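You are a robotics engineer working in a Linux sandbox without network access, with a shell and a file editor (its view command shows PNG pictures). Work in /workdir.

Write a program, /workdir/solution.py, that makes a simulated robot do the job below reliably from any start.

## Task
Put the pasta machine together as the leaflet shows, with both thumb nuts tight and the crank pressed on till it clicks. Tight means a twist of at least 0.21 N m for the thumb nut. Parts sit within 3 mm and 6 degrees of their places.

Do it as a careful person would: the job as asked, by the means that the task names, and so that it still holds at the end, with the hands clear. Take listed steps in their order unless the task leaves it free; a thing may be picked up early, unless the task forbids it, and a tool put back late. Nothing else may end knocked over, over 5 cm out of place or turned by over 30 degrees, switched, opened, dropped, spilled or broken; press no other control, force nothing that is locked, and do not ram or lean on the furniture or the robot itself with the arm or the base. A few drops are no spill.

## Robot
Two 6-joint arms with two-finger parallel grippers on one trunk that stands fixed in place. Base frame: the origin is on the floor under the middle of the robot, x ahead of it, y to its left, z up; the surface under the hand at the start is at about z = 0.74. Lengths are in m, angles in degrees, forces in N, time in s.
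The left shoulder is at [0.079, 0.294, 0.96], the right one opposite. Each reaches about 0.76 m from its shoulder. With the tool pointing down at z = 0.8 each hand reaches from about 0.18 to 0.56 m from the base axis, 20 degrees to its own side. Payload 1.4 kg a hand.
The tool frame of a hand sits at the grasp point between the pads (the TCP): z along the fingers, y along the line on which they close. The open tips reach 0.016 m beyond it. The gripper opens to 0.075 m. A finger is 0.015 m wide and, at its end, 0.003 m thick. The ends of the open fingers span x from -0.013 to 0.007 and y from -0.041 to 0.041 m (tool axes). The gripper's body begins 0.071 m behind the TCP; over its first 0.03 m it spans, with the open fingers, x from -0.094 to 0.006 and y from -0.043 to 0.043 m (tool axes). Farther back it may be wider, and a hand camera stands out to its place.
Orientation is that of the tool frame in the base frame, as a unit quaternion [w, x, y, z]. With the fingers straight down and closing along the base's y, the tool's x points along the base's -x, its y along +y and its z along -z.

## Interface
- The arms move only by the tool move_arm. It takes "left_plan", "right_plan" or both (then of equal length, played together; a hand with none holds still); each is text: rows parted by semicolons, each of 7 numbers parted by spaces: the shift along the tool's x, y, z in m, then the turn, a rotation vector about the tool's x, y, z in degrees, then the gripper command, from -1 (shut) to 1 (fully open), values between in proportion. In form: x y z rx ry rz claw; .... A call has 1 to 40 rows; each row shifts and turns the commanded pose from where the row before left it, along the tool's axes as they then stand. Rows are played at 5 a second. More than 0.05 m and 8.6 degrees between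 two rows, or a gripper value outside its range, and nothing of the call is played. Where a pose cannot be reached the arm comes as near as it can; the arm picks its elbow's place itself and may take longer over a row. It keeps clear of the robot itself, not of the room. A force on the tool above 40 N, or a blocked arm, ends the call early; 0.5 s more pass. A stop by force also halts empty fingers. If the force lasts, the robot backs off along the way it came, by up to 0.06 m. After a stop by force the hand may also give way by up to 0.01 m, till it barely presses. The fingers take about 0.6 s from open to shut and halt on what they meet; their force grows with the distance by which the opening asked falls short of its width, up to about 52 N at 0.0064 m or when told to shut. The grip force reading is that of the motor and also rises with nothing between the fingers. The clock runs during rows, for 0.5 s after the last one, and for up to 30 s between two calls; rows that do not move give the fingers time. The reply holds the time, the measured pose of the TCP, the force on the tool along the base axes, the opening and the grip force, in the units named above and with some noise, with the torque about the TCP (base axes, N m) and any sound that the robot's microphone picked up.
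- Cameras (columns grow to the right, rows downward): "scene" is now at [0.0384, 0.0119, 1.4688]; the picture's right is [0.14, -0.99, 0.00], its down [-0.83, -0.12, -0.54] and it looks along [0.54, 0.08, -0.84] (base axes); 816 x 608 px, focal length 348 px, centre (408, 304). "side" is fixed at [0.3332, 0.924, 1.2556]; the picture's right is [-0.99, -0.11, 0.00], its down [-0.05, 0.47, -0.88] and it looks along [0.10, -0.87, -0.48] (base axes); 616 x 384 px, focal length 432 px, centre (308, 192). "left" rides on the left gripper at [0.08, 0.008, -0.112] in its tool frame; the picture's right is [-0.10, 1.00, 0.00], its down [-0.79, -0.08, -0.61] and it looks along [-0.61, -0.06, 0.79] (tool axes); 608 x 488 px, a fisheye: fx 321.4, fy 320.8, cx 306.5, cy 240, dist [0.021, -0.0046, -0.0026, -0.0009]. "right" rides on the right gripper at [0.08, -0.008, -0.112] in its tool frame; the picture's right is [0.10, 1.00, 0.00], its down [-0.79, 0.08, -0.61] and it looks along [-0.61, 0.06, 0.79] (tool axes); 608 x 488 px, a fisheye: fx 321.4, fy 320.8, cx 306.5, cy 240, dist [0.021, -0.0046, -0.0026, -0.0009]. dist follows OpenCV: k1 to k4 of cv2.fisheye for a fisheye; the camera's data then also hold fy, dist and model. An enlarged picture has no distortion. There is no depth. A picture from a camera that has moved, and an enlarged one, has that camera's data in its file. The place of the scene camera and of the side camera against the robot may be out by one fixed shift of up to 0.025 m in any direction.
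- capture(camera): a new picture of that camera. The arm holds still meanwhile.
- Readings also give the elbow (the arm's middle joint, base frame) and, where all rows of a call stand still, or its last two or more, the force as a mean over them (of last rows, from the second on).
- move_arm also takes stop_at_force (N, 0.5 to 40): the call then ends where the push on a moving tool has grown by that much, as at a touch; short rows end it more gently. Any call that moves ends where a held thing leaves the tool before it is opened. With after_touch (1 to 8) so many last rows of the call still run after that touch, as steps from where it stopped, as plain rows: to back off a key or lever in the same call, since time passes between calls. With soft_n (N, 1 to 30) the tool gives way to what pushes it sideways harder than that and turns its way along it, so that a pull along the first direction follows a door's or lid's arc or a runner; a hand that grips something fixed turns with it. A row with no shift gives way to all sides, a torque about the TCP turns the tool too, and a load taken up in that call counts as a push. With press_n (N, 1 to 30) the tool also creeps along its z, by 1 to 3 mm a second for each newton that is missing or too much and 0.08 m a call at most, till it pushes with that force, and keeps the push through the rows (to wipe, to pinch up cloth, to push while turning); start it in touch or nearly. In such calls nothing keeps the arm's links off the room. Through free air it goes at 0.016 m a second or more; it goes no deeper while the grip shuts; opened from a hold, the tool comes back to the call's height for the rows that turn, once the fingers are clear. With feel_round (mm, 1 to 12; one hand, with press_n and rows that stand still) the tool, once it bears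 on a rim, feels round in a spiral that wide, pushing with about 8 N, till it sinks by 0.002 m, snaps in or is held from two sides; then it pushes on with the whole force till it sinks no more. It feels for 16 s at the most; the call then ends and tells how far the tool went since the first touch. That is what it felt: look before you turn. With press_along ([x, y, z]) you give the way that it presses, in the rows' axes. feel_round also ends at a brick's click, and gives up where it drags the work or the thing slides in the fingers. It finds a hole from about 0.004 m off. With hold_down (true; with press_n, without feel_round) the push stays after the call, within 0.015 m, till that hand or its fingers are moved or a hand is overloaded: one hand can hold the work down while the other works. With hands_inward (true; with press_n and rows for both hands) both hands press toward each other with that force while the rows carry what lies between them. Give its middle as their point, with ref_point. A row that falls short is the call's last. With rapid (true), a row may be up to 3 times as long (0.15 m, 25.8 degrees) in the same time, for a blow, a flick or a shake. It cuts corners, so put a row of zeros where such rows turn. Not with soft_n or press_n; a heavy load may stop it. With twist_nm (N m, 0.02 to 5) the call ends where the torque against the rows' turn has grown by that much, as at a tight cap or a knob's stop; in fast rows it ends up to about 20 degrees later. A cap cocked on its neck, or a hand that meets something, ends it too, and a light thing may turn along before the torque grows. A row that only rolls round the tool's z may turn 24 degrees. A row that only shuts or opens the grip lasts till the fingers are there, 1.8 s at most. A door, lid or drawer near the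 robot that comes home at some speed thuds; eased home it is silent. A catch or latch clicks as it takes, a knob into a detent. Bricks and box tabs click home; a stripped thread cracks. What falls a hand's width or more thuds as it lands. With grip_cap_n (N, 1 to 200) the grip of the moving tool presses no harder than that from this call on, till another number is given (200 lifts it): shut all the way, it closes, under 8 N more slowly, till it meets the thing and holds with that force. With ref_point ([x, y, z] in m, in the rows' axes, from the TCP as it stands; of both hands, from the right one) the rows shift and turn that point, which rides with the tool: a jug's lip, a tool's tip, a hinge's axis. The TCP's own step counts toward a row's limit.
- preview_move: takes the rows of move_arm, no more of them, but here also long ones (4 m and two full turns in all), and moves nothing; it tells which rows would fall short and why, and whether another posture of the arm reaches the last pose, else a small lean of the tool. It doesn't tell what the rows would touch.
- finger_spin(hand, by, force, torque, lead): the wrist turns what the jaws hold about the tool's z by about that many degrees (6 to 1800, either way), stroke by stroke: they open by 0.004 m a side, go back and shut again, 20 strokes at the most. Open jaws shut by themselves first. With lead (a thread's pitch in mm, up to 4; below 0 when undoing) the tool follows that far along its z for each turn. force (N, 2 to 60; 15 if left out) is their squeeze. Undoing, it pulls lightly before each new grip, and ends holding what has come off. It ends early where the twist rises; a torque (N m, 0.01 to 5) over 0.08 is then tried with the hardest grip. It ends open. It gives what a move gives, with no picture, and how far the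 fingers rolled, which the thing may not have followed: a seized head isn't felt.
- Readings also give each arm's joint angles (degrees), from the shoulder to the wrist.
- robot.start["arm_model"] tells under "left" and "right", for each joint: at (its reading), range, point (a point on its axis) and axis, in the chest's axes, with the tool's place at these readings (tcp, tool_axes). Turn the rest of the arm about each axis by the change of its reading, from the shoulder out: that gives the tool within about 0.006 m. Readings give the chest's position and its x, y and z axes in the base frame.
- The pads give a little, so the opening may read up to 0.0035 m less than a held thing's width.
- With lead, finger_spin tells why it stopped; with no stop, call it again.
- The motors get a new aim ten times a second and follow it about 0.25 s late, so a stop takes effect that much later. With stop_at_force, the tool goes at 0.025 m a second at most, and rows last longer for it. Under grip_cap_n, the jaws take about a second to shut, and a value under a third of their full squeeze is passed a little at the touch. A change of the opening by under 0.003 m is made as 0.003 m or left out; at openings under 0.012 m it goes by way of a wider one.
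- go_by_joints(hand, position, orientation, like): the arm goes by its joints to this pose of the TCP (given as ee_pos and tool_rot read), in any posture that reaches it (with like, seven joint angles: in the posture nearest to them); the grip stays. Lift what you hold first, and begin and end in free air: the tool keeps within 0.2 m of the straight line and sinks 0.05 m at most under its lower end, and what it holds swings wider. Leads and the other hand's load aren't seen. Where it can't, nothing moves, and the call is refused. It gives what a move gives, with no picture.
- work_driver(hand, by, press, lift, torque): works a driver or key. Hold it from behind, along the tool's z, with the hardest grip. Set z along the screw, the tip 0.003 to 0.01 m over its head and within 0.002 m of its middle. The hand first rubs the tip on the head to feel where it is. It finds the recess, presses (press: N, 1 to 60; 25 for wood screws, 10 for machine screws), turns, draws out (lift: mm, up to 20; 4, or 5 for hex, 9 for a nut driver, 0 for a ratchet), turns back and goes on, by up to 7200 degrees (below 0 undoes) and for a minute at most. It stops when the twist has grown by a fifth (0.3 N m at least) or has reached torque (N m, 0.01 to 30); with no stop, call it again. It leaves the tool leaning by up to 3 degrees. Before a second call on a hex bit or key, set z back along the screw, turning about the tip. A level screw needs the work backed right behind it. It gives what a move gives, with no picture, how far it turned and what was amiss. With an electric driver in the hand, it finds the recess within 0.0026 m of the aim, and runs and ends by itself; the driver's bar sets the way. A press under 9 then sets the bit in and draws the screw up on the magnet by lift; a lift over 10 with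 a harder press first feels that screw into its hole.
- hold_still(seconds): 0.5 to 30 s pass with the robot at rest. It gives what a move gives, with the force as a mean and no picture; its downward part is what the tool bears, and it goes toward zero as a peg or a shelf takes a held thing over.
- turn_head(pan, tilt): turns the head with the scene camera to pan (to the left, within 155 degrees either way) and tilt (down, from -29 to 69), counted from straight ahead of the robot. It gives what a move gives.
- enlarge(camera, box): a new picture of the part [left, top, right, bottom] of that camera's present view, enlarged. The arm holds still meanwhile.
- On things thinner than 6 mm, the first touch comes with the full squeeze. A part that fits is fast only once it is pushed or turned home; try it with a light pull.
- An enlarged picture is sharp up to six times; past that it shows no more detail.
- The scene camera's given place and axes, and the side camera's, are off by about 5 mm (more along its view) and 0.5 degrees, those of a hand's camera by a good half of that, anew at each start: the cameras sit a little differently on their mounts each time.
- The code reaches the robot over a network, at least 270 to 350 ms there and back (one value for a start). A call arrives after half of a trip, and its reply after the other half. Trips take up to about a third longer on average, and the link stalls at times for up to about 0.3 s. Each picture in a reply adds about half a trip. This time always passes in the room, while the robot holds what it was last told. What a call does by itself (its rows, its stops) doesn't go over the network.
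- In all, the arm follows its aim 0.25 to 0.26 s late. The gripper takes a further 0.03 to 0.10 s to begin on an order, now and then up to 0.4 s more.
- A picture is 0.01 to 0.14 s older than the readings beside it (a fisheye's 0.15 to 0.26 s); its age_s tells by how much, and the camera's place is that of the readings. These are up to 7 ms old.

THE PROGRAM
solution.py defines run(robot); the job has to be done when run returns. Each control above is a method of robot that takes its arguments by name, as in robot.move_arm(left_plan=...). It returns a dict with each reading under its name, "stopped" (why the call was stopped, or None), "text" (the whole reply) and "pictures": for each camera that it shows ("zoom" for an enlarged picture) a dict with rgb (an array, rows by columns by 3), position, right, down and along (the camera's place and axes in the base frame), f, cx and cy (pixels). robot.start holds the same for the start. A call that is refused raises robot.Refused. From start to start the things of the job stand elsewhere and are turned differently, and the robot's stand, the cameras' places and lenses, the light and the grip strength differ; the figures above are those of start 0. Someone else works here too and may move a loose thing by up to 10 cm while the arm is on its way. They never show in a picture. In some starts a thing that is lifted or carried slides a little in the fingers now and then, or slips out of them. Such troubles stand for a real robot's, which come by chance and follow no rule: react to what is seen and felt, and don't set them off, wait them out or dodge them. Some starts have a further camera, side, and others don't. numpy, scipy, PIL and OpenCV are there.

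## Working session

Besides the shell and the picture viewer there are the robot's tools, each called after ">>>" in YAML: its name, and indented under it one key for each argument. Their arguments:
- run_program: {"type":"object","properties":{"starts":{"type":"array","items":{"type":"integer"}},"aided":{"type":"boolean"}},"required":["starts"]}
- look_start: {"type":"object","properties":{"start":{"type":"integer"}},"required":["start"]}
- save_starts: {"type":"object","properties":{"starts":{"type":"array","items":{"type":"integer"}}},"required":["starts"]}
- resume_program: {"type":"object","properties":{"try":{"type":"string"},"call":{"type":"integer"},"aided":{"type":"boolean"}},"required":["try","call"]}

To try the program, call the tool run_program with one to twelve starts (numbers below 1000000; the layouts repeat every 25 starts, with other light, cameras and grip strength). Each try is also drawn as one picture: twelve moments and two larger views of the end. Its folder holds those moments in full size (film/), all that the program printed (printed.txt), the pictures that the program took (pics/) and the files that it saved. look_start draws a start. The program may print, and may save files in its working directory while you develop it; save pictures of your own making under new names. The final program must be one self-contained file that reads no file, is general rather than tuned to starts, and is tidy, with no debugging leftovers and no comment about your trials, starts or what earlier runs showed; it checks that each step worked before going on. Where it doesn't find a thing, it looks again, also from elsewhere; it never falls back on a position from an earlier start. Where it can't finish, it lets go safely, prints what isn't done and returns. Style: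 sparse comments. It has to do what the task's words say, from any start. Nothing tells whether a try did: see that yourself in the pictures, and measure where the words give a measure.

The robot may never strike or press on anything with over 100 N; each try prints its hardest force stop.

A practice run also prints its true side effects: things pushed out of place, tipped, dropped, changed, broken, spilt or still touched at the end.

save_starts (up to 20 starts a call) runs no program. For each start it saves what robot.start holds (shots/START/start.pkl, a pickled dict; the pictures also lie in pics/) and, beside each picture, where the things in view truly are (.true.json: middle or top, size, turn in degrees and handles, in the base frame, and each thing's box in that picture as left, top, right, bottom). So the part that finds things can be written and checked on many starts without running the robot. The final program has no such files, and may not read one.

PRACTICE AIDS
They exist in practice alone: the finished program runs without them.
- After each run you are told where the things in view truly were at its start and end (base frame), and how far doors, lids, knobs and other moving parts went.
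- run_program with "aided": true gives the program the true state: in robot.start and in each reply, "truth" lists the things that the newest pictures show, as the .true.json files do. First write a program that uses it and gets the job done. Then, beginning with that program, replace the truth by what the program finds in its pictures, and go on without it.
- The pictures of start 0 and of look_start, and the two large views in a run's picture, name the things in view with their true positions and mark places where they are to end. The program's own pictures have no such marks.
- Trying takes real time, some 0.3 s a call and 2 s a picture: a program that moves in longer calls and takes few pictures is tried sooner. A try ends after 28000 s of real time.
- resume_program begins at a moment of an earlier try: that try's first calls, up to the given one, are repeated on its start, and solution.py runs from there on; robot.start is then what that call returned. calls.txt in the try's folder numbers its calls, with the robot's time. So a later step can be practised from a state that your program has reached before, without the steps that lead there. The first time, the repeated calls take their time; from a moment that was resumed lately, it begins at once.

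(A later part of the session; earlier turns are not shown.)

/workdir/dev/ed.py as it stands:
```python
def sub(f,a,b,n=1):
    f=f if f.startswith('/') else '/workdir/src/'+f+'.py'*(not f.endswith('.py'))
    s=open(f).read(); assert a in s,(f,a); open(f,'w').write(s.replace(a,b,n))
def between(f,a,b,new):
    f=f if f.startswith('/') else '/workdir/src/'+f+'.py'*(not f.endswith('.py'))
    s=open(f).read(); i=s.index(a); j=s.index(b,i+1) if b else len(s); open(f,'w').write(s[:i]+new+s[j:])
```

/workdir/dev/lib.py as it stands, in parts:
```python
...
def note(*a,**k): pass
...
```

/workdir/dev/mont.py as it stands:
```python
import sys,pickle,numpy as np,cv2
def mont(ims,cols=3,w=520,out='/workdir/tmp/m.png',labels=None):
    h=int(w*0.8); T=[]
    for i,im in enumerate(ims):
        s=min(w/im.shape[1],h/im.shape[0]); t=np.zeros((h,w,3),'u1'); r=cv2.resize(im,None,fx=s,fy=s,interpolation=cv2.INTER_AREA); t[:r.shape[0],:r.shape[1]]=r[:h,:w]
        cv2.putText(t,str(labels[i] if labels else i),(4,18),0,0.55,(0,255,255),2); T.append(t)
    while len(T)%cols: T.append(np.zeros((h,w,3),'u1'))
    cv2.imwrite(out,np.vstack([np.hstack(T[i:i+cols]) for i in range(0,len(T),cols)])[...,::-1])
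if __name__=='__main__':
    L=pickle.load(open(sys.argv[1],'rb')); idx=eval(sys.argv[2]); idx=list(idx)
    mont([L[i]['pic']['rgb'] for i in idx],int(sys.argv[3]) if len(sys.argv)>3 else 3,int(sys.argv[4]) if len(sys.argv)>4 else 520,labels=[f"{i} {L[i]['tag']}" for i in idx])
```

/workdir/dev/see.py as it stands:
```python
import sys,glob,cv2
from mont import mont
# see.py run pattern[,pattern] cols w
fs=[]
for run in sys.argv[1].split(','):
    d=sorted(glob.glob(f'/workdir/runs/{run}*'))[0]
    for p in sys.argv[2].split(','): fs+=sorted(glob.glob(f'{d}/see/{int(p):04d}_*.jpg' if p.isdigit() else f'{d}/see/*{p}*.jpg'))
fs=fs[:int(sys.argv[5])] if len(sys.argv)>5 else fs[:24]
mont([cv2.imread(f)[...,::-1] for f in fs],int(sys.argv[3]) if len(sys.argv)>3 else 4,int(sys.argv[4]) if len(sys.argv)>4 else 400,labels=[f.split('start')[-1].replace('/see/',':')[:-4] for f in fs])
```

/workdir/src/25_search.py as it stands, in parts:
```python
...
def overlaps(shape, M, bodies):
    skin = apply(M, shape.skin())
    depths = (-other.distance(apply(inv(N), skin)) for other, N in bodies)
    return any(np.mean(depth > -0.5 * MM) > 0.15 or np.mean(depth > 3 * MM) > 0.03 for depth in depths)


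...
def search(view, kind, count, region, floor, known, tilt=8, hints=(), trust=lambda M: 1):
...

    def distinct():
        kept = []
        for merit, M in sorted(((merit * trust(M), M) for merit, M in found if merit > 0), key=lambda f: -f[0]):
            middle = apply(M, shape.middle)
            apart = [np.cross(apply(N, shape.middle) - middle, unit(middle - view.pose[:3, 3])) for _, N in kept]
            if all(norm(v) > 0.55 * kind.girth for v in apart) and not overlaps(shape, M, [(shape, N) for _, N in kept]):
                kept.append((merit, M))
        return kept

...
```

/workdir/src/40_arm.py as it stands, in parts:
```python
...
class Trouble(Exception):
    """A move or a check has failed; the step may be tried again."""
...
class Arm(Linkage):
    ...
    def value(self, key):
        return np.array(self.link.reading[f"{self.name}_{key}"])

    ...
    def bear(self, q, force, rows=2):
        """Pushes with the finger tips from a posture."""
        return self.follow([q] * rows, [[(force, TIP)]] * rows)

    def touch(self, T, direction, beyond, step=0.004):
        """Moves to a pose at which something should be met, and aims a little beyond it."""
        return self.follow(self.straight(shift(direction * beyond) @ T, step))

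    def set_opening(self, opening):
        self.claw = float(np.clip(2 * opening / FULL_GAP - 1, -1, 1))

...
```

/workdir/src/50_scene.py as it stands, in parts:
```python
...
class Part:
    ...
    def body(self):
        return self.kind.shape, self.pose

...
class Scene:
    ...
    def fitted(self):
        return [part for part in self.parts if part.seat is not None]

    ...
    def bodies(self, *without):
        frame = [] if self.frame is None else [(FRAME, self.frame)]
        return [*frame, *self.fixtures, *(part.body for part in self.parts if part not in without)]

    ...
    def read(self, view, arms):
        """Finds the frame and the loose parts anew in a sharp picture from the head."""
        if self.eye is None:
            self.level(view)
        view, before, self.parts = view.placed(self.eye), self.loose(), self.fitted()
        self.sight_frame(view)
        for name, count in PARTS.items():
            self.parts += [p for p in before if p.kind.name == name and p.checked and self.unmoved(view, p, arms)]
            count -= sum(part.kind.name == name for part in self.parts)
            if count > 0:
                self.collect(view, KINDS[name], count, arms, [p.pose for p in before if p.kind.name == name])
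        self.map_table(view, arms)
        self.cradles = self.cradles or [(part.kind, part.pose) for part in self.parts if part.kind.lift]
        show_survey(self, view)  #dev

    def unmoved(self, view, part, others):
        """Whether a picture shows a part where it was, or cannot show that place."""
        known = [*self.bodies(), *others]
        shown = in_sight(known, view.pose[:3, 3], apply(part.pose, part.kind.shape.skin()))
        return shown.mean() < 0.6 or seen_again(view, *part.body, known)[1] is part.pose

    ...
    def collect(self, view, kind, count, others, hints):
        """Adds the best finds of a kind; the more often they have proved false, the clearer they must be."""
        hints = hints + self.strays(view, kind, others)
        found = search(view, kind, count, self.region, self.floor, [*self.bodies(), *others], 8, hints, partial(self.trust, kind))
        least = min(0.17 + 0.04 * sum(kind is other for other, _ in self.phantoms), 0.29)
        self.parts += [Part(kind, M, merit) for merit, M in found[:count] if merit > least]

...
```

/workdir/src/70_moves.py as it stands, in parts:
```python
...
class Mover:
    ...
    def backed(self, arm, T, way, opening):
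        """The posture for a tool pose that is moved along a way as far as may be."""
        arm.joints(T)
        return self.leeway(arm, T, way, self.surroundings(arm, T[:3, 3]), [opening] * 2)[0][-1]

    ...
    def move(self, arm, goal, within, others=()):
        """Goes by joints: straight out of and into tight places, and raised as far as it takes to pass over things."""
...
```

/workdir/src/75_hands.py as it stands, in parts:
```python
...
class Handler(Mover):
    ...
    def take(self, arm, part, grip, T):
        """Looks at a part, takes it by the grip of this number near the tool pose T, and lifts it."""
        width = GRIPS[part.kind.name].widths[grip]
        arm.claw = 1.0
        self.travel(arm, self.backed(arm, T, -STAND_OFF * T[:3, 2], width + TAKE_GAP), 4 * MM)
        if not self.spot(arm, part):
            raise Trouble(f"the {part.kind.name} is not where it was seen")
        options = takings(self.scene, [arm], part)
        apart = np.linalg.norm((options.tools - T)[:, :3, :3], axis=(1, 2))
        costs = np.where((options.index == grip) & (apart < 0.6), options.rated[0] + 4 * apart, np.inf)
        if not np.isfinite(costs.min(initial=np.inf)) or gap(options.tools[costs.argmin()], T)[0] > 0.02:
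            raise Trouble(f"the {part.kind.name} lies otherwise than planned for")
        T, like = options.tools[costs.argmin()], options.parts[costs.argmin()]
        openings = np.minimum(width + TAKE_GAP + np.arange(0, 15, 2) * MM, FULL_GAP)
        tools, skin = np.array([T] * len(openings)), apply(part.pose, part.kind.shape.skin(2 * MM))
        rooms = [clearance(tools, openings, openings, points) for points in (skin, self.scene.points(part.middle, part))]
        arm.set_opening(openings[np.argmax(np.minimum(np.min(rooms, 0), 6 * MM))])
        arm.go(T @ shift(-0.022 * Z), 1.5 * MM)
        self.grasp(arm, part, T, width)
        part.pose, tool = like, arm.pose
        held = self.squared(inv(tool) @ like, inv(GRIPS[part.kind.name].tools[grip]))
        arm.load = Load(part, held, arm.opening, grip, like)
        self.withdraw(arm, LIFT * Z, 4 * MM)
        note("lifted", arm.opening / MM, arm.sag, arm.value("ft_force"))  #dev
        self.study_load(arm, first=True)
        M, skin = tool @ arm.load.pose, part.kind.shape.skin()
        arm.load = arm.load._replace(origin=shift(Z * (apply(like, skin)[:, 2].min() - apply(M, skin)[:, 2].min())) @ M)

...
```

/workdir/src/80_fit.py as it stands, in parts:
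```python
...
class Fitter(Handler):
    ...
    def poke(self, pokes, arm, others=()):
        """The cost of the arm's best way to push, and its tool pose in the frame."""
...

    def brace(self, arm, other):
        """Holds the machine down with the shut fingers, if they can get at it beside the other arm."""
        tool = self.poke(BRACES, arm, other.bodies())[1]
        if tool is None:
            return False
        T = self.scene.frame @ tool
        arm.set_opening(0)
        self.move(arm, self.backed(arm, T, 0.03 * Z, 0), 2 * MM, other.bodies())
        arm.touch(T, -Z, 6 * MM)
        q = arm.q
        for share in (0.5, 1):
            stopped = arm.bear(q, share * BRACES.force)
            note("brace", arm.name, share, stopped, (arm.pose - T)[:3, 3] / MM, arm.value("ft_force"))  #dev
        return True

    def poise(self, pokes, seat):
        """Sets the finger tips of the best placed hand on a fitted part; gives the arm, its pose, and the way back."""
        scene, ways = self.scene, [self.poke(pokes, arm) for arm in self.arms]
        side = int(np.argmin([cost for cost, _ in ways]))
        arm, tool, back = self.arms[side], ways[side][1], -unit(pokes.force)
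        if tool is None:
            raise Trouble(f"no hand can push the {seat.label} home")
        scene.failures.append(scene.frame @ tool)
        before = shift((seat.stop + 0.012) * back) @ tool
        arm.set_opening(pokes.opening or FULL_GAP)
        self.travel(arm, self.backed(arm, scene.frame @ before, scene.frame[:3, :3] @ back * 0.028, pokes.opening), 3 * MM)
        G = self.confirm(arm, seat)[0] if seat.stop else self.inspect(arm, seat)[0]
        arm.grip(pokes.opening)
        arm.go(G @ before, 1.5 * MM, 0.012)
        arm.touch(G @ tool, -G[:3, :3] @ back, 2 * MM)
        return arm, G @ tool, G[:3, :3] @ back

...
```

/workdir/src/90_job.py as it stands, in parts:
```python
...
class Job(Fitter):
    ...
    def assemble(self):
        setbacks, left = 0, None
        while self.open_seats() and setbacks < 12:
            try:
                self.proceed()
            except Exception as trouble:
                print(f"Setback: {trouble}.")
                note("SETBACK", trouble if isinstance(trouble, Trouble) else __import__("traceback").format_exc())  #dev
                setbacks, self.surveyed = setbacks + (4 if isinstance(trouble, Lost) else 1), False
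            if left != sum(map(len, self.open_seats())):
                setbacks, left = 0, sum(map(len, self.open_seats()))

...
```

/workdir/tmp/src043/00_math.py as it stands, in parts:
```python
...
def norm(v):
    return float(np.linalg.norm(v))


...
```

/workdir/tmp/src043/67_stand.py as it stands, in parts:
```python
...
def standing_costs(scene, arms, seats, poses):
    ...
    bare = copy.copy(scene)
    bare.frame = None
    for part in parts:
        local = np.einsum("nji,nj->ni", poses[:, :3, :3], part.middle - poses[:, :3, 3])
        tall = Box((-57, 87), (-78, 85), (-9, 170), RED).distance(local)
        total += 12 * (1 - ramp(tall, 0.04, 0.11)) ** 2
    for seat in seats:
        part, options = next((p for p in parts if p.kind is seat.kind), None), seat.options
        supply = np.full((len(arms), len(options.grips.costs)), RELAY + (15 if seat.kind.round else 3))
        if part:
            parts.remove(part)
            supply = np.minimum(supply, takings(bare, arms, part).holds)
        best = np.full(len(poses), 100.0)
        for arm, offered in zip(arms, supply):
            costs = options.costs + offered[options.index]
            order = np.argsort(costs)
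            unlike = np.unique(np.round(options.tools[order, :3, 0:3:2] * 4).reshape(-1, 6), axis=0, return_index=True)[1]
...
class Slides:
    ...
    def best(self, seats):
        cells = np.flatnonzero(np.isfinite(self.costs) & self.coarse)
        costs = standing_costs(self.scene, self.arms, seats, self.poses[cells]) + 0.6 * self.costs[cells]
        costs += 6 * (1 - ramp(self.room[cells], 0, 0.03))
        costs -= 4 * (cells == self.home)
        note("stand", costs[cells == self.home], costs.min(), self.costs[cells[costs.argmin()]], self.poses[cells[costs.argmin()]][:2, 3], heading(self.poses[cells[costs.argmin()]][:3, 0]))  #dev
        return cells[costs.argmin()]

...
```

```bash
cd /workdir; sed -n 828,872p runs/044_start105/log.txt | cut -c1-200; cat src/40_arm.py
```

```text
1029 shove 14.74 [0.00 -0.53 -7.09]
1030 SEE held crank 0.38 [0.48 0.09 -0.21] [-0.16 -0.67 -0.65] 1.00 0.50
1030 SEE aim 0.30 [-4.49 -0.13 -1.50] [-0.04 0.42 -1.16]
1030 level 17.93 [0.00 3.01 -5.65]
1031 peck 4 10.93 -> 21.38 [-0.00 -0.22 -1.22] [0.00 -1.33 -8.23] [0.51 -1.65 -0.49]
1032 peck 5 14.38 -> 14.04 [0.00 -0.74 1.17] [0.00 -0.74 -2.72] [0.89 -0.47 -0.01]
1033 peck 5 -3.96 -> 3.61 [0.00 -0.74 1.17] [0.00 -0.97 -3.09] [1.07 -1.51 -0.25]
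1034 shove 0.78 [0.00 -1.49 -1.69]
1035 SEE held crank 0.40 [0.11 -0.11 -0.50] [0.02 -1.18 -0.02] 1.00 0.50
1035 SEE aim 0.31 [-0.46 0.01 -0.75] [-0.25 -0.18 0.65]
1035 home? 1.16 [0.00 -1.59 -0.09]
1035 lower (0 0 0 0 0 0)
1039 SEE seated crank 0.37 [11.68 -0.18 -0.70] [-3.31 13.57 5.89] 0.93
1039 MARK crank t=2312 real=4991 cpu=937
1039 way right 1 29.50 3 8.84 27.29 4.02 1
1042 SEE seated crank 0.41 [15.56 -1.44 -2.58] [-2.18 18.77 5.06] 0.92
1046 way left 1 42.07 1 23.26 23.26 -10.07 1
1048 SETBACK no free way for the left arm
1048 way right 1 29.00 1 42.09 42.09 5.00 0
1056 SURVEY [467.77 67.50] -53.14 feed0.89
1056 MARK surveyed t=2345 real=5060 cpu=946
1056 LOOSE crank
1056 way right 1 42.07 3 19.47 29.50 5.00 0
1060 SEE seated crank 0.45 [14.90 -1.75 -2.84] [-2.98 19.19 6.76] 1.00
1065 way left 1 42.07 1 23.26 23.26 -10.07 1
1067 SETBACK no free way for the left arm
1067 way right 1 29.84 1 42.09 42.09 5.00 0
1075 SURVEY [467.75 67.53] -53.14 feed0.89
1075 MARK surveyed t=2381 real=5136 cpu=954
1075 LOOSE crank
1075 way right 1 42.07 3 17.78 28.65 1.00 0
1079 SEE seated crank 0.41 [11.53 -0.43 1.40] [-3.09 14.06 5.48] 1.00
1084 way left 1 42.07 1 23.26 23.26 -10.07 1
1086 SETBACK no free way for the left arm
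1086 way right 2 24.15 1 42.09 42.09 5.00 0
1094 SURVEY [467.76 67.52] -53.14 feed0.89
1094 MARK surveyed t=2418 real=5209 cpu=964
1094 LOOSE crank
1094 way right 1 42.07 3 10.30 29.45 5.00 0
1098 SEE seated crank 0.39 [13.73 -0.13 -2.98] [-2.48 19.09 5.99] 1.00
1102 way left 1 42.07 1 23.26 23.26 -10.07 1
1104 SETBACK no free way for the left arm
1104 SKIPPED (crank)
1104 way right 3 29.08 1 42.09 42.09 5.00 0
1105 END
# ---------------------------------------------------------------- moving and looking

class Trouble(Exception):
    """A move or a check has failed; the step may be tried again."""


class Lost(Trouble):
    """A part has been looked for everywhere."""


class Link:
    def __init__(self, robot):
        self.robot, self.reading, self.clicks = robot, dict(robot.start), 0

    def call(self, control, **arguments):
        try:
            reply = getattr(self.robot, control)(**arguments)
        except self.robot.Refused as refusal:
            raise Trouble(f"{control} was refused: {refusal}") from refusal
        self.clicks += any(sound in str(reply.get("heard")) for sound in ("snap", "click"))
        self.reading.update({key: value for key, value in reply.items() if key != "pictures"})
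        return reply

    def picture(self, camera, box=None):
        if box is None:
            return self.call("capture", camera=camera)["pictures"][camera]
        return self.call("enlarge", camera=camera, box=[int(v) for v in box])["pictures"]["zoom"]


class Arm(Linkage):
    """An arm with its calibration: a shift of the base, joint offsets, and the camera's seat on the hand."""

    SPREAD = np.r_[[0.012] * 3, [1.5] * 3, [4] * 3, [0.0025] * 3, [0.006] * 3]
    PLAY, STICK = 0.15, 0.2

    def __init__(self, link, name):
        super().__init__(link.robot.start, name)
        self.link, self.name = link, name
        self.errors, self.calibrated = np.zeros(15), False
        self.read = self.reading()
        self.command, self.sag, self.way, self.slack = self.read.copy(), np.zeros(6), np.zeros(6), 0.0
        self.lens = View(link.robot.start["pictures"][name])
        self.mount = inv(self.forward(self.read)) @ self.lens.pose
        self.tints, self.claw, self.load = [], 1.0, None

    def value(self, key):
        return np.array(self.link.reading[f"{self.name}_{key}"])

    def reading(self):
        """The joint angles, sharpened by the tool's pose, which is read more finely."""
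        q = self.from_listed(self.value("joint angles"))
        T = pose(Rotation.from_quat(np.roll(self.value("tool_rot"), -1)).as_matrix(), self.value("ee_pos"))
        back, weights = inv(self.forward(q)), np.repeat([1e4, 1e3], 3)
        J = np.array([untwist(back @ A) * weights / 0.01 for A in self.forward(q + 0.01 * np.eye(6))]).T
        return q + np.linalg.solve(J.T @ J + np.eye(6) / 0.04 ** 2, J.T @ (untwist(back @ T) * weights))

    def update(self):
        before, self.read = self.read, self.reading()
        self.slack = float(np.clip(self.slack - (self.read - before)[0], -self.PLAY, self.PLAY))

    @property
    def q(self):
        return self.read + self.slack * np.eye(6)[0]

    @property
    def opening(self):
        return float(self.value("finger_gap"))

    def tool_at(self, q, errors=None):
        errors = self.errors if errors is None else errors
        return shift(errors[:3]) @ self.forward(q + errors[3:9])

    def camera_at(self, q, errors=None):
        errors = self.errors if errors is None else errors
        return self.tool_at(q, errors) @ self.mount @ twist(errors[9:])

    @property
    def pose(self):
        return self.tool_at(self.q)

    def bodies(self, q=None):
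        q = self.q if q is None else q
        return [*zip(LINKS, self.chain(q)), (Shape(hand_shape(self.opening).solids + CAMERA), self.tool_at(q))]

    def room(self, q, bodies):
        """Roughly how far the forearm and the hand keep from some bodies in each posture."""
        frames = [*self.chain(q), self.tool_at(q)]
        return np.min([shape.distance((inv(M) @ frames[i] @ np.r_[centre, 1])[:, :3]) - radius for shape, M in bodies
                       for i, centre, radius in (*BULGES, *((-1, *ball) for ball in BALLS))], 0)

    def solve(self, T):
        q, margin = self.inverse(shift(-self.errors[:3]) @ T)
        q = q - self.errors[3:9]
        return q, np.where(margin > -90, self.margin(q), -90)

    def rows(self, commands):
        """The rows that lead through commanded joint angles, each with the angles at its end."""
        last = self.command
        for q in np.clip(commands, self.low + 0.2, self.high - 0.2):
            for n in itertools.count(1):
                between = np.linspace(last, q, n + 1)
                poses = self.forward(between)
                steps = np.array([untwist(inv(A) @ B) for A, B in zip(poses, poses[1:])])
                steps[:, 3:] = np.degrees(steps[:, 3:])
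                if np.all(np.linalg.norm(steps.reshape(-1, 2, 3), axis=2) < (0.045, 8.3)):
                    break
            yield from zip((" ".join(f"{v:.6f}" for v in (*step, self.claw)) for step in steps), between[1:])
            last = q

    def play(self, commands, **settings):
        """Plays commanded joint angles, and tells why that was cut short, if it was."""
        rows = list(self.rows(commands))
        for first in range(0, len(rows), 40):
            texts, aims = zip(*rows[first:first + 40])
            give = self.command - self.read
            reply = self.link.call("move_arm", **{f"{self.name}_plan": "; ".join(texts)}, **settings)
            self.update()
            self.command = aims[-1]
            track(self)  #dev
            stopped = reply["stopped"] or next((key for key in reply if "out of reach" in key), None)
            if stopped:
                self.command = self.read + (self.sag + self.bearing(self.read) if reply["stopped"] else give)
                self.way = np.zeros(6)
                return stopped
        return None

    def follow(self, path, forces=None):
        """Takes the joints along a path, leading each by its sag, its friction, and the forces to exert on the way."""
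        commands, last = [], self.q
        for q, exerted in zip(path, forces or itertools.repeat(())):
            self.way = np.where(np.abs(q - last) > 0.06, np.sign(q - last), self.way)
            commands.append(q + self.sag + self.lead() + self.bearing(q, exerted))
            last = q
        return self.play(commands)

    def bearing(self, q, forces=()):
        if self.load:
            kind = self.load.part.kind
            forces = [*forces, (WEIGHTS[kind.name] * Z, apply(self.load.pose, kind.shape.middle))]
        return sum(self.deflection(q, force, point) for force, point in forces)

    def lead(self):
        return self.way * (self.STICK + self.PLAY * np.eye(6)[0])

    def twist(self):
        """The torque about the roll joint, by how far it trails its command."""
        return float(((self.command - self.read - self.sag - self.lead()) * self.STIFFNESS)[5])

    def joints(self, poses):
        q, margin = self.solve(np.asarray(poses))
        if np.min(margin) < 0.5:
            raise Trouble(f"out of the {self.name} arm's reach")
        return q

    def straight(self, T, step=0.02, start=None):
        """Joint angles along the straight way to a pose."""
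        start = self.pose if start is None else start
        distance, degrees = gap(start, T)
        n = int(max(distance / step, degrees / 7)) + 1
        return self.joints([blend(start, T, (i + 1) / n) for i in range(n)])

    def run(self, path, within=2 * MM, tries=3):
        """Follows a path through free air and corrects the end by the readings."""
        drift = self.sag - np.clip(self.sag, -0.7, 0.7)
        self.sag, self.command = self.sag - drift, self.command - drift
        goal, sag, before = path[-1], self.sag, np.inf
        for _ in range(tries):
            stopped = self.follow(path)
            distance, degrees = gap(self.pose, self.tool_at(goal))
            if stopped or (min(distance, before) > within + 6 * MM and distance > 0.7 * before):
                self.sag = sag
                self.follow([self.q])
                raise Trouble(f"the {self.name} arm was stopped: {stopped or 'something is in its way'}")
            miss, before, path = goal - self.q, distance, [goal]
            self.sag = self.sag + miss * np.where(np.abs(miss) > 0.3, 0.9, 0.7) / max(np.abs(miss).max() / 4, 1)
            if distance < within and degrees < 0.6 + 300 * within:
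                return

    def go(self, T, within=2 * MM, step=0.02, tries=3):
        self.run(self.straight(T, step), within, tries)

    def bear(self, q, force, rows=2):
        """Pushes with the finger tips from a posture."""
        return self.follow([q] * rows, [[(force, TIP)]] * rows)

    def touch(self, T, direction, beyond, step=0.004):
        """Moves to a pose at which something should be met, and aims a little beyond it."""
        return self.follow(self.straight(shift(direction * beyond) @ T, step))

    def set_opening(self, opening):
        self.claw = float(np.clip(2 * opening / FULL_GAP - 1, -1, 1))

    def openings(self):
        """The present opening, and the one asked for."""
        return self.opening, self.opening if self.load else (self.claw + 1) / 2 * FULL_GAP

    def grip(self, opening, newtons=200):
        self.set_opening(opening)
        self.play([self.command], grip_cap_n=newtons)

    def look(self, points=None):
        """A picture from the hand, enlarged round some points, and the hand as it stands in it."""
        box = None
        if points is not None:
            pixels = self.lens.placed(self.camera_at(self.q)).pixels(points)
            size = np.array(self.lens.image.shape[1::-1])
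            middle = np.clip((pixels.min(0) + pixels.max(0)) / 2, 70, size - 70)
            half = np.clip(np.ptp(pixels, axis=0) / 2 + 8, 55, 190)
            box = [*np.maximum(middle - half, 0), *np.minimum(middle + half, size)]
        picture = self.link.picture(self.name, box)
        self.update()
        view = View(picture, 95 * np.median(self.tints, 0), True)
        return view.placed(self.camera_at(self.q)), (hand_shape(self.opening), self.pose)

    def calibrate(self, sights, shape, F):
        """Fits the errors to sights of a shape at pose F: joint angles with its pose as the camera saw it."""
        def residuals(scaled):
            rows = [scaled]
            for q, seen in sights:
                M = self.camera_at(q, scaled * self.SPREAD) @ seen
                rows += [(apply(M, shape.middle) - apply(F, shape.middle)) / (0.8 * MM), logm(M @ inv(F)) / 0.003]
            return np.concatenate(rows)

        best = least_squares(residuals, self.errors / self.SPREAD, loss="soft_l1", f_scale=2.5)
        self.errors = best.x * self.SPREAD
        return best.fun[15:].reshape(-1, 6)
```

```bash
cd /workdir; cp -r src tmp/src044; cat src/15_parts.py | sed -n 60,117p; cat dev/ed.py; cat dev/fakesim.py
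```

```text
}


class Kind:
    """A sort of part: its colour, the ways it can lie, and the turns that leave it looking the same."""

    def __init__(self, name, colour, rests, axis=Z, order=1, flips=None):
        self.name, self.shape, self.colour, self.rests = name, SHAPES[name], colour, rests
        self.axis, self.round = axis, order > 2
        self.girth = np.sort(self.shape.hi - self.shape.lo)[1 if name != "crank" else 0]
        self.lift = 4.8 * MM * ("roller" in name) + 8 * MM * (name == "feed table")
        self.least = 0.19 if "roller" in name or name == "crank" else 0.27
        self.turns = [turn(axis, 360 * i / order) for i in range(order)]
        if flips is not None:
            self.turns += [turn(flips, 180) @ S for S in self.turns]
        self.turns = np.array(self.turns)

    def attitudes(self, step):
        """The distinct ways to lie on a table, turned about the vertical by steps."""
        for rest in self.rests:
            up = rest[2, :3]
            alike = sum(angle(S[:3, :3] @ up, up) < 1 for S in self.turns)
            for yaw in np.arange(0, 360 / alike, step):
                yield turn(Z, yaw) @ rest

    def slants(self, count):
        """Ways to lie propped up on an edge or on another thing."""
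        random = np.random.default_rng(2)
        for i in range(count):
            yaw, side, tilt = random.uniform((0, 0, 10), (360, 360, 50))
            yield turn(Z, yaw) @ turn(X, tilt) @ turn(Z, side) @ self.rests[i % len(self.rests)]

    def nearest(self, M, like):
        """Of the poses that look the same as M, the one nearest to a given one."""
        options = M @ self.turns
        M = options[np.argmax((options[:, :3, :3] * like[:3, :3]).sum((1, 2)))]
        if self.round:
            M = pose(swing(like[:3, :3] @ self.axis, M[:3, :3] @ self.axis) @ like, M[:3, 3])
        return M


UPRIGHT = np.eye(4)
KINDS = {kind.name: kind for kind in (
    Kind("frame", RED, [UPRIGHT]),
    Kind("leaflet", WHITE, [turn(Y, 29)]),
    Kind("guard", RED, [UPRIGHT, turn(Y, 90), turn(Y, -100)]),
    Kind("grooved roller", BRASS, [UPRIGHT], X, 24, Z),
    Kind("feed table", WOOD, [UPRIGHT], Z, 2),
    Kind("drive roller", STEEL, [UPRIGHT], X, 24),
    Kind("smooth roller", STEEL, [UPRIGHT], X, 24, Z),
    Kind("keeper", BLACK, [UPRIGHT, turn(Y, 90), turn(X, 180), turn(X, 90)], Z, 2),
    Kind("crank", STEEL, [turn(X, 90), turn(X, -90)]),
    Kind("block", BRASS, [UPRIGHT, turn(Y, 90), turn(X, 90), turn(X, 180)], Z, 2),
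    Kind("gear", CREAM, [UPRIGHT, turn(Y, 90)], X, 24, Z),
    Kind("nut", STEEL, [UPRIGHT, turn(X, 90), turn(X, 180)], Z, 24),
)}
WEIGHTS = {"guard": 1.0, "grooved roller": 2.0, "feed table": 0.5, "drive roller": 2.0, "smooth roller": 2.0,
           "keeper": 0.5, "crank": 0.5, "block": 0.3, "gear": 0.1, "nut": 0.2}
def sub(f,a,b,n=1):
    f=f if f.startswith('/') else '/workdir/src/'+f+'.py'*(not f.endswith('.py'))
    s=open(f).read(); assert a in s,(f,a); open(f,'w').write(s.replace(a,b,n))
def between(f,a,b,new):
    f=f if f.startswith('/') else '/workdir/src/'+f+'.py'*(not f.endswith('.py'))
    s=open(f).read(); i=s.index(a); j=s.index(b,i+1) if b else len(s); open(f,'w').write(s[:i]+new+s[j:])
"""kinematic stand-in for the robot with stubbed vision: catches logic errors offline. usage: fakesim.py layout main"""
import lib, traceback
from lib import *
cv2.setNumThreads(1); Linkage.STIFFNESS=Linkage.STIFFNESS*1e6; Arm.STICK=Arm.PLAY=0
class Sim:
    class Refused(Exception): pass
    def __init__(s,n):
        s.start=load(f'/workdir/shots/{n}/start.pkl'); s.truth=load(f'/workdir/data/scene{n}.pkl'); s.r={k:v for k,v in s.start.items() if k!='pictures'}
        s.L={h:Linkage(s.start,h) for h in('left','right')}; s.q={h:s.L[h].from_listed(s.start[h+'_joint angles']) for h in s.L}; s.held={}; s.gap={h:.075 for h in s.L}; s.n=0; s.t=0
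        s.frame=Part(KINDS['frame'],s.truth.frame); s.things=[s.frame]+s.truth.parts; s.cmd={h:s.L[h].forward(s.q[h]) for h in s.L}; s.worst=[]
    def out(s,**k):
        s.n+=1
        for h,L in s.L.items():
            T=L.forward(s.q[h]); a=np.zeros(7); a[L.LISTED]=s.q[h]*L.signs+L.zeros
            s.r.update({h+'_ee_pos':T[:3,3],h+'_tool_rot':np.roll(Rotation.from_matrix(T[:3,:3]).as_quat(),1),h+'_joint angles':a,h+'_finger_gap':s.gap[h]})
        return {**s.r,'stopped':None,'text':'','time':s.t,**k}
    def move_arm(s,**k):
        extra={}
        for h,L in s.L.items():
            rows=[np.array(r.split(),float) for r in k.get(h+'_plan','').split(';') if r.strip()]; assert len(rows)<=40; s.t+=.2*len(rows)+.4
            for r in rows:
                assert norm(r[:3])<=.05*(1+2*k.get('rapid',0)) and norm(r[3:6])<=8.6*(1+2*k.get('rapid',0)), r
                s.cmd[h]=s.cmd[h]@twist(np.r_[r[:3],np.radians(r[3:6])]); q,m=L.inverse(s.cmd[h])
                if m<-.5: extra['out of reach']=1; print('REACH',s.n,q); s.cmd[h]=L.forward(s.q[h]); break
                if 'stop_at_force' in k or 'press_n' in k or s.contact(h,q): continue
                s.q[h]=q; T=s.cmd[h]; want=(r[6]+1)/2*.075
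                if h in s.held:
                    p,rel=s.held[h]; old=p.pose; p.pose=old if hasattr(p,"fixed") else T@rel
                    if p is s.frame:
                        p.pose=levelled(p.pose)
                        for o in s.things[1:]:
                            if FRAME.bound.distance(apply(inv(old),[o.middle]))[0]<0: o.pose=p.pose@inv(old)@o.pose
                    if want>s.gap[h]+.001:
                        del s.held[h]; s.gap[h]=want; P=apply(p.pose,p.kind.shape.skin()); dz=(P[:,2]-s.truth.floor(P,.004)).min()
                        if p is not s.frame and dz<.002: p.pose=shift(0,0,-dz+p.kind.lift*(dz>0))@p.pose
                        if p.kind.name=='crank' and dz>.01: p.pose=pose(s.frame.pose,p.pose[:3,3])
                    continue
                for p in s.things[::-1] if want<s.gap[h] else ():
                    if p is not s.frame and not p.kind.round and p.kind.shape.bound.distance(apply(inv(p.pose),[apply(T,[0,0,.01])]))[0]<.004:
                        ax=[a for a in (*p.pose[:3,:3].T,*-p.pose[:3,:3].T)]; a=max(ax,key=lambda a:a@T[:3,1]); c=apply(T,[0,0,.01]); p.pose=shift(c)@swing(a,T[:3,1])@shift(-c)@p.pose
                    P=apply(inv(T)@p.pose,p.kind.shape.skin(2*MM)); P=P[(np.abs(P[:,0])<.007)&(P[:,2]<.016)&(P[:,2]>-.02)&(np.abs(P[:,1])<s.gap[h]/2)]
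                    if len(P) and np.ptp(P[:,1])>want: s.gap[h]=np.ptp(P[:,1])-.001; s.held[h]=(p,shift(0,-(P[:,1].max()+P[:,1].min())/2,0)@inv(T)@p.pose); break
                else: s.gap[h]=want
        return s.out(**extra)
    def contact(s,h,q): return False
    def hold_still(s,seconds): s.t+=seconds; return s.out()
    def finger_spin(s,hand,**k): s.held.pop(hand,0); s.gap[hand]+=.008; return s.out(stopped='twist',text='the twist rose')
    def capture(s,camera): return s.out(pictures={camera:s.start['pictures'][camera]})
    def enlarge(s,camera,box): return s.out(pictures={'zoom':s.start['pictures'][camera]})
def install(sim,job):
    def nearest(view,shape,M):
        W=np.eye(4)
        for a in job.arms:
            if gap(view.pose,inv(a.pose)@a.camera_at(a.q))[0]<1e-4: W=inv(a.pose)
        c=[(norm(apply(W,p.middle)-apply(M,shape.middle)),i) for i,p in enumerate(sim.things) if p.kind.shape is shape or (p is sim.frame and shape.solids[0] is FRAME.solids[0])]; d,i=min(c); p=sim.things[i]
        return Fit(p.kind.nearest(W@p.pose,M),.8,90,.8) if d<.02 else Fit(M,.1,9,.1)
    lib.refine=lib.fit=lambda view,shape,M,*a,**k: nearest(view,shape,M)
    lib.agreement=lambda *a: .9
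    def search(view,kind,count,region,floor,known,tilt=8,hints=(),trust=None):
        return [(.8,p.pose) for p in sim.things if p.kind is kind and within(region,p.middle) and not overlaps(kind.shape,p.pose,known) and in_sight([STAND],view.pose[:3,3],apply(p.pose,kind.shape.skin())).mean()>.6]
    lib.search=search; lib.stitch=lambda link,c: link.picture('scene')
    def bench(sc,p):
        for k in('frame','eye','white','bench','region','mats','fixtures'): setattr(sc,k,getattr(sim.truth,k))
        return True
    Scene.find_bench=bench
    def table(sc,view,arms):
        sc.cloth=sim.truth.cloth; g=2*MM; ax=np.arange(-.7,.7,g); c=sc.region.mean(0); P=np.stack(np.meshgrid(c[0]+ax,c[1]+ax,[MAT_Z]),-1)[:,:,0]
        step=cv2.morphologyEx(np.float32(sc.floor(P)),cv2.MORPH_GRADIENT,np.ones((3,3)))>MM; bare=np.uint8(within(sc.outline((-.005,.04),.04),P)&~step)
        for q in [*sc.cloth,*(apply(M,[x,0,0]) for k,M in sc.cradles for x in(-.075,0,.075) if k.lift)]: cv2.circle(bare,[int(v) for v in (q[:2]-P[0,0,:2])/g],6,0,-1)
        sc.bare=(bare>0,P[0,0,:2],g)
    Scene.map_table=table; Mover.balance=lambda *a:None
    Approach.thread=lambda s: s.advance((s.seat.stop,)) and None
    Arm.twist=lambda s: .5*-s.pose[2,2]
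    bear=Arm.bear
    def bear2(s,q,force,rows=2): job.link.clicks+=norm(force)>25; return bear(s,q,force,rows)
    Arm.bear=bear2
    adv=Approach.advance
    Approach.advance=lambda s,*legs,**k: adv(s,*[(max(l[0],s.seat.stop*(s.seat.kind.name=='crank')),*l[1:]) for l in legs],**k)
    low=Approach.lower
    def lower(s):
        p=sim.held[s.arm.name][0]; p.pose=sim.frame.pose@s.seat.pose; p.fixed=True; low(s)
    Approach.lower=lower
    rake=Handler.rake
    def rake2(s,arm,part,T,stroke):
        p=min(sim.things[1:],key=lambda p:norm(p.middle-part.middle)); p.pose=shift(stroke)@p.pose; lib.note('RAKE',part.kind.name,arm.name,lean_of(T),stroke); rake(s,arm,part,T,stroke)
    Handler.rake=rake2
    lib.identify=lambda *a,**k:(0,None)
    tight=Fitter.tighten
    def tighten(s,seat):
        p=min(sim.things[1:],key=lambda p:norm(p.middle-seat.part.middle)); p.pose=sim.frame.pose@seat.pose; p.fixed=True; tight(s,seat)
    Fitter.tighten=tighten
def go(n,main,verbose=1):
    import harness
    sim=Sim(n); job=getattr(lib,'Job',Handler)(sim); install(sim,job); lib.show=lib.show_survey=lib.mark=lambda *a,**k:None
    log=open(f'/workdir/tmp/fake{n}.txt','w'); lib.note=lambda *a:(log.write(f'{sim.n} '+' '.join(map(harness.fmt,a))+'\n'),log.flush()); t=time.time()
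    g=dict(vars(lib)); g['job']=job; g['sim']=sim
    try: exec(main,g)
    except Exception: print(n,traceback.format_exc()[-900:])
    job.link.robot=None; pickle.dump(job,open(f'/workdir/tmp/fake{n}.pkl','wb'))
    print(n,'calls',sim.n,'simtime',round(sim.t),'cpu',round(time.time()-t),'fitted',len(job.scene.fitted()),flush=True)
def _go(n): go(n,sys.argv[2] if len(sys.argv)>2 else 'job.assemble()')
if __name__=='__main__':
    from multiprocessing import Pool
    Pool(2,maxtasksperchild=1).map(_go,eval(sys.argv[1]),1)
```

```bash
cd /workdir; cat > /tmp/e.py <<'E'
from ed import *
sub('50_scene','''            self.parts += [p for p in before if p.kind.name == name and p.checked and self.unmoved(view, p, arms)]
            count -= sum(part.kind.name == name for part in self.parts)
            if count > 0:
                self.collect(view, KINDS[name], count, arms, [p.pose for p in before if p.kind.name == name])
''','''            known = [part for part in before if part.kind.name == name]
            self.parts += [part for part in known if part.checked and self.unmoved(view, part, arms)]
            count -= sum(part.kind.name == name for part in self.parts)
            if count > 0:
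                self.collect(view, KINDS[name], count, arms, [part.pose for part in known if part not in self.parts])
''')
sub('25_search','''    def distinct():
        kept = []
''','''    def distinct():
        kept, twins = [], [body for body in known if body[0] is shape]
''')
sub('25_search','''            if all(norm(v) > 0.55 * kind.girth for v in apart) and not overlaps(shape, M, [(shape, N) for _, N in kept]):
                kept.append((merit, M))
''','''            if all(norm(v) > 0.55 * kind.girth for v in apart) and not overlaps(shape, M, twins):
                kept.append((merit, M))
                twins.append((shape, M))
''')
sub('40_arm','''class Lost(Trouble):''','''class Misjudged(Trouble):
    """A closer look calls for a new plan."""


class Lost(Trouble):''')
sub('75_hands','raise Trouble(f"the {part.kind.name} lies otherwise','raise Misjudged(f"the {part.kind.name} lies otherwise')
sub('90_job','''                setbacks, self.surveyed = setbacks + (4 if isinstance(trouble, Lost) else 1), False
''','''                setbacks += 4 if isinstance(trouble, Lost) else 1
                self.surveyed &= isinstance(trouble, Misjudged)
''')
sub('67_stand','costs -= 4 * (cells == self.home)','costs -= (30 if self.scene.fitted() else 4) * (cells == self.home)')
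sub('67_stand','RELAY + (15 if seat.kind.round else 3)','RELAY + (15 if seat.kind.round or seat.kind.lift else 3)')
between('80_fit','    def brace(self','    def poise(self','''    def brace(self, arm, other):
        """Holds the machine down with the shut fingers, if they can get at it beside the other arm."""
        arm.set_opening(0)
        for _ in range(4):
            tool = self.poke(BRACES, arm, other.bodies())[1]
            if tool is None:
                break
            T = self.scene.frame @ tool
            try:
                self.move(arm, self.backed(arm, T, 0.03 * Z, 0), 2 * MM, other.bodies())
            except Trouble:
                self.scene.failures.append(T)
                continue
            arm.touch(T, -Z, 6 * MM)
            q = arm.q
            for share in (0.5, 1):
                stopped = arm.bear(q, share * BRACES.force)
                note("brace", arm.name, share, stopped, (arm.pose - T)[:3, 3] / MM, arm.value("ft_force"))  #dev
            return True
        return False

''')
E
./py /tmp/e.py; sed -n '/^1069 /,/^1310 /p' runs/044_start115/log.txt | grep -E "SETBACK|plan |spot|SURVEY|hunt" | cut -c1-170 | head -70; cd dev; (time python3 fakesim.py "list(range(25))" "job.assemble(); job.retire()") > ../tmp/fakeall.txt 2>&1 &
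```

```text
1069 SEE spot nut 0.24 0.37 [-1.69 -2.95 -2.93] 1.31
1069 SETBACK the nut is not where it was seen
1080 SURVEY [408.32 -232.01] -124.27 guar0.61 feed0.85 gear0.55 gear0.51 cran0.30
1082 SEE hunt nut [0.54 -0.68 0.75] (0.22)
1083 SEE spot nut 0.17 0.21 [-0.52 -0.70 -0.49] 3.89
1085 SEE hunt nut [0.46 -0.42 0.76] ()
1088 SEE hunt nut [0.49 0.09 0.76] ()
1091 SEE hunt nut [0.29 -0.58 0.76] ()
1094 SEE hunt nut [0.32 0.04 0.76] (0.20 0.19)
1095 SEE spot nut 0.15 0.23 [-0.67 0.49 0.94] 4.25
1096 SEE spot nut 0.24 0.29 [3.07 -2.15 1.66] 0.40
1099 SEE hunt nut [0.45 -0.17 0.76] (0.41)
1100 SEE spot nut 0.63 0.27 [0.56 2.14 1.36] 33.20
1100 plan gear side nut [0.40 -0.05 0.75] 15.13 (0 41) False
1104 SEE spot nut 0.35 0.32 [-20.36 20.89 8.04] 116.09
1104 SETBACK the nut is not where it was seen
1115 SURVEY [408.29 -232.00] -124.26 guar0.62 feed0.86 gear0.55 gear0.52 cran0.29
1117 SEE hunt nut [0.54 -0.68 0.75] (0.22)
1118 SEE spot nut 0.21 0.30 [0.28 -0.12 0.52] 6.23
1120 SEE hunt nut [0.46 -0.42 0.76] ()
1123 SEE hunt nut [0.49 0.09 0.76] ()
1126 SEE hunt nut [0.29 -0.58 0.76] (0.29)
1127 SEE spot nut 0.28 0.31 [-0.44 -0.19 -0.05] 1.47
1129 SEE spot nut 0.0725 0.37 [-40.65 12.71 0.00] 7.67
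1132 SEE hunt nut [0.32 0.04 0.76] (0.27 0.22)
1133 SEE spot nut 0.20 0.27 [-0.40 4.15 0.03] 3.29
1134 SEE spot nut 0.24 0.32 [0.05 -0.33 -0.30] 2.56
1137 SEE hunt nut [0.45 -0.17 0.76] (0.70)
1138 SEE spot nut 0.59 0.63 [-0.32 0.04 1.14] 5.99
1138 plan gear side nut [0.39 -0.05 0.75] 0.94 (1 0) False
1141 SEE spot nut 0.37 0.48 [0.10 6.64 0.93] 29.36
1141 SETBACK the nut lies otherwise than planned for
1152 SURVEY [408.28 -231.99] -124.26 guar0.62 feed0.85 gear0.54 gear0.52 cran0.31
1154 SEE hunt nut [0.54 -0.68 0.75] (0.27 0.22)
1155 SEE spot nut 0.18 0.25 [0.12 0.18 0.30] 2.31
1156 SEE spot nut 0.21 0.31 [0.32 -1.37 -0.12] 4.65
1158 SEE hunt nut [0.46 -0.42 0.76] ()
1161 SEE hunt nut [0.49 0.09 0.76] ()
1164 SEE hunt nut [0.29 -0.58 0.76] ()
1167 SEE hunt nut [0.32 0.04 0.76] (0.23)
1168 SEE spot nut 0.21 0.27 [-0.21 0.29 -0.01] 2.24
1171 SEE hunt nut [0.45 -0.17 0.76] (0.58)
1172 SEE spot nut 0.66 0.56 [0.08 0.27 6.57] 164.19
1172 plan gear side nut [0.40 -0.05 0.75] 45.09 (0 31) True
1177 SEE spot nut 0.61 0.43 [-2.67 -0.33 -1.32] 165.61
1177 SETBACK the nut lies otherwise than planned for
1188 SURVEY [408.27 -231.98] -124.26 guar0.61 feed0.86 gear0.54 gear0.52 cran0.30
1190 SEE hunt nut [0.54 -0.68 0.75] (0.23 0.21)
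1191 SEE spot nut 0.19 0.26 [-4.54 3.32 1.34] 1.07
1192 SEE spot nut 0.16 0.18 [0.36 -0.35 -0.24] 0.56
1194 SEE hunt nut [0.46 -0.42 0.76] (0.20)
1195 SEE spot nut 0.07885 0.33 [14.42 -6.35 0.02] 6.90
1198 SEE hunt nut [0.49 0.09 0.76] ()
1201 SEE hunt nut [0.29 -0.58 0.76] (0.29 0.21)
1202 SEE spot nut 0 0 [0.00 0.00 0.00] 0.0001146
1203 SEE spot nut 0.19 0.24 [0.66 -7.43 0.16] 3.12
1206 SEE hunt nut [0.32 0.04 0.76] (0.26 0.22)
1207 SEE spot nut 0 0.33 [-6.32 2.67 -0.11] 3.88
1208 SEE spot nut 0 0 [-7.11 -1.51 -0.14] 1.40
1211 SEE hunt nut [0.45 -0.17 0.76] (0.56)
1212 SEE spot nut 0.28 0.55 [-0.61 0.58 0.61] 4.52
1214 SEE spot nut 0.43 0.56 [1.26 2.39 4.49] 27.97
1217 SEE hunt nut [0.34 0.27 0.75] (0.33 0.25)
1218 SEE spot nut 0 0 [0.00 0.00 0.00] 0.0001146
1219 SEE spot nut 0.24 0.31 [3.32 0.32 -0.69] 1.77
1221 SEE hunt nut [0.61 0.24 0.75] (0.22 0.20)
1222 SEE spot nut 0.17 0.26 [8.87 -3.24 -0.14] 3.85
1223 SEE spot nut 0.19 0.31 [0.07 0.24 0.03] 2.21
1226 SEE hunt nut [0.28 -0.39 0.75] (0.27 0.25)
1227 SEE spot nut 0.20 0.45 [-3.88 -35.19 0.58] 177.75
```

```bash
cd /workdir/dev; rm -f ../tmp/m.png; python3 see.py 044_start115 "1069,1100,1104,1138,1141,1172,1177,1214" 4 400; sed -n '/^1227 /,/^1310 /p' ../runs/044_start115/log.txt | grep -E "SETBACK|plan |SURVEY|SKIP" | cut -c1-170; grep -E "nut" ../runs/044_start115/log.txt | head -8 | cut -c1-200
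```

```text
1263 plan gear side nut [0.40 -0.05 0.75] 18.31 (0 40) False
1267 SETBACK the nut is not where it was seen
1278 SURVEY [408.30 -232.00] -124.27 guar0.62 feed0.85 gear0.55 gear0.52 cran0.30
1301 plan gear side nut [0.40 -0.05 0.75] 20.68 (0 41) False
1305 SETBACK the nut is not where it was seen
1305 SKIPPED (gear side nut)
1316 SURVEY [408.33 -232.02] -124.27 guar0.62 feed0.86 gear0.55 gear0.52 cran0.30
1319 SETBACK Traceback (most recent call last):
1330 SURVEY [408.29 -232.00] -124.27 guar0.61 feed0.85 gear0.54 gear0.52 cran0.30
1333 SETBACK Traceback (most recent call last):
1344 SURVEY [408.32 -232.02] -124.26 guar0.62 feed0.85 gear0.55 gear0.52 cran0.30
1366 plan guard [0.50 -0.63 0.82] 14.14 (1 51) True
1385 plan guard [0.32 -0.52 0.82] 0.28 (1 22) False
1397 SETBACK let fall
1397 SETBACK the guard has slipped out of the hand
1408 SURVEY [408.39 -232.06] -124.27 guar0.21 feed0.85 gear0.54 gear0.52 cran0.30
1410 plan feed table [0.45 -0.48 0.76] 1.19 (1 32) False
1425 SETBACK let fall
1425 SETBACK the feed table has slipped out of the hand
1436 SURVEY [408.38 -232.07] -124.28 guar0.60 feed0.78 gear0.55 gear0.52 cran0.30
1436 plan guard [0.59 -0.12 0.76] 49.03 (1 136) True
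1457 plan guard [0.47 -0.54 0.76] 27.59 (1 129) True
1475 plan feed table [0.50 -0.38 0.75] 5.80 (1 19) False
1503 plan guard [0.37 -0.56 0.82] 6.28 (1 22) False
1531 plan crank [0.37 -0.62 0.76] 6.73 (1 3) False
1545 SETBACK let fall
1545 SETBACK the crank has slipped out of the hand
1556 SURVEY [408.25 -231.96] -124.22 gear0.54 gear0.52 cran0.36
1556 plan crank [0.34 -0.39 0.75] 4.83 (1 7) False
15 SURVEY [479.16 -228.41] -176.55 guar0.55 groo0.36 groo0.34 feed0.77 keep0.46 keep0.33 driv0.40 bloc0.79 bloc0.73 bloc0.72 bloc0.66 gear0.68 gear0.56 gear0.54 gear0.49 cran0.22 nut0.44
134 SURVEY [408.03 -231.81] -124.26 guar0.62 groo0.44 groo0.34 feed0.85 keep0.58 keep0.38 smoo0.26 bloc0.88 bloc0.82 bloc0.76 bloc0.75 gear0.84 gear0.61 gear0.60 gear0.55 cran0.29 nut0.54 nut0.17
251 SURVEY [408.01 -231.83] -124.26 guar0.61 groo0.38 feed0.85 keep0.56 keep0.38 bloc0.87 bloc0.82 bloc0.77 bloc0.75 gear0.61 gear0.55 cran0.30 nut0.51 nut0.18
380 SURVEY [408.37 -232.02] -124.28 guar0.62 feed0.85 keep0.57 keep0.36 bloc0.86 bloc0.82 bloc0.75 bloc0.75 gear0.63 gear0.55 cran0.30 nut0.53
394 SURVEY [408.37 -232.02] -124.28 guar0.62 feed0.85 keep0.59 keep0.36 bloc0.85 bloc0.82 bloc0.75 bloc0.75 gear0.55 gear0.50 cran0.29 nut0.53
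408 SURVEY [408.30 -231.99] -124.28 guar0.62 feed0.85 keep0.58 keep0.39 bloc0.87 bloc0.83 bloc0.77 bloc0.76 gear0.55 gear0.49 cran0.29 nut0.52
422 SURVEY [408.35 -232.01] -124.27 guar0.62 feed0.85 keep0.60 keep0.36 bloc0.86 bloc0.82 bloc0.75 bloc0.73 gear0.55 gear0.50 cran0.30 nut0.51
436 SURVEY [408.36 -232.01] -124.27 guar0.62 feed0.85 keep0.57 keep0.39 bloc0.86 bloc0.83 bloc0.77 bloc0.76 gear0.55 gear0.50 cran0.30 nut0.52
```

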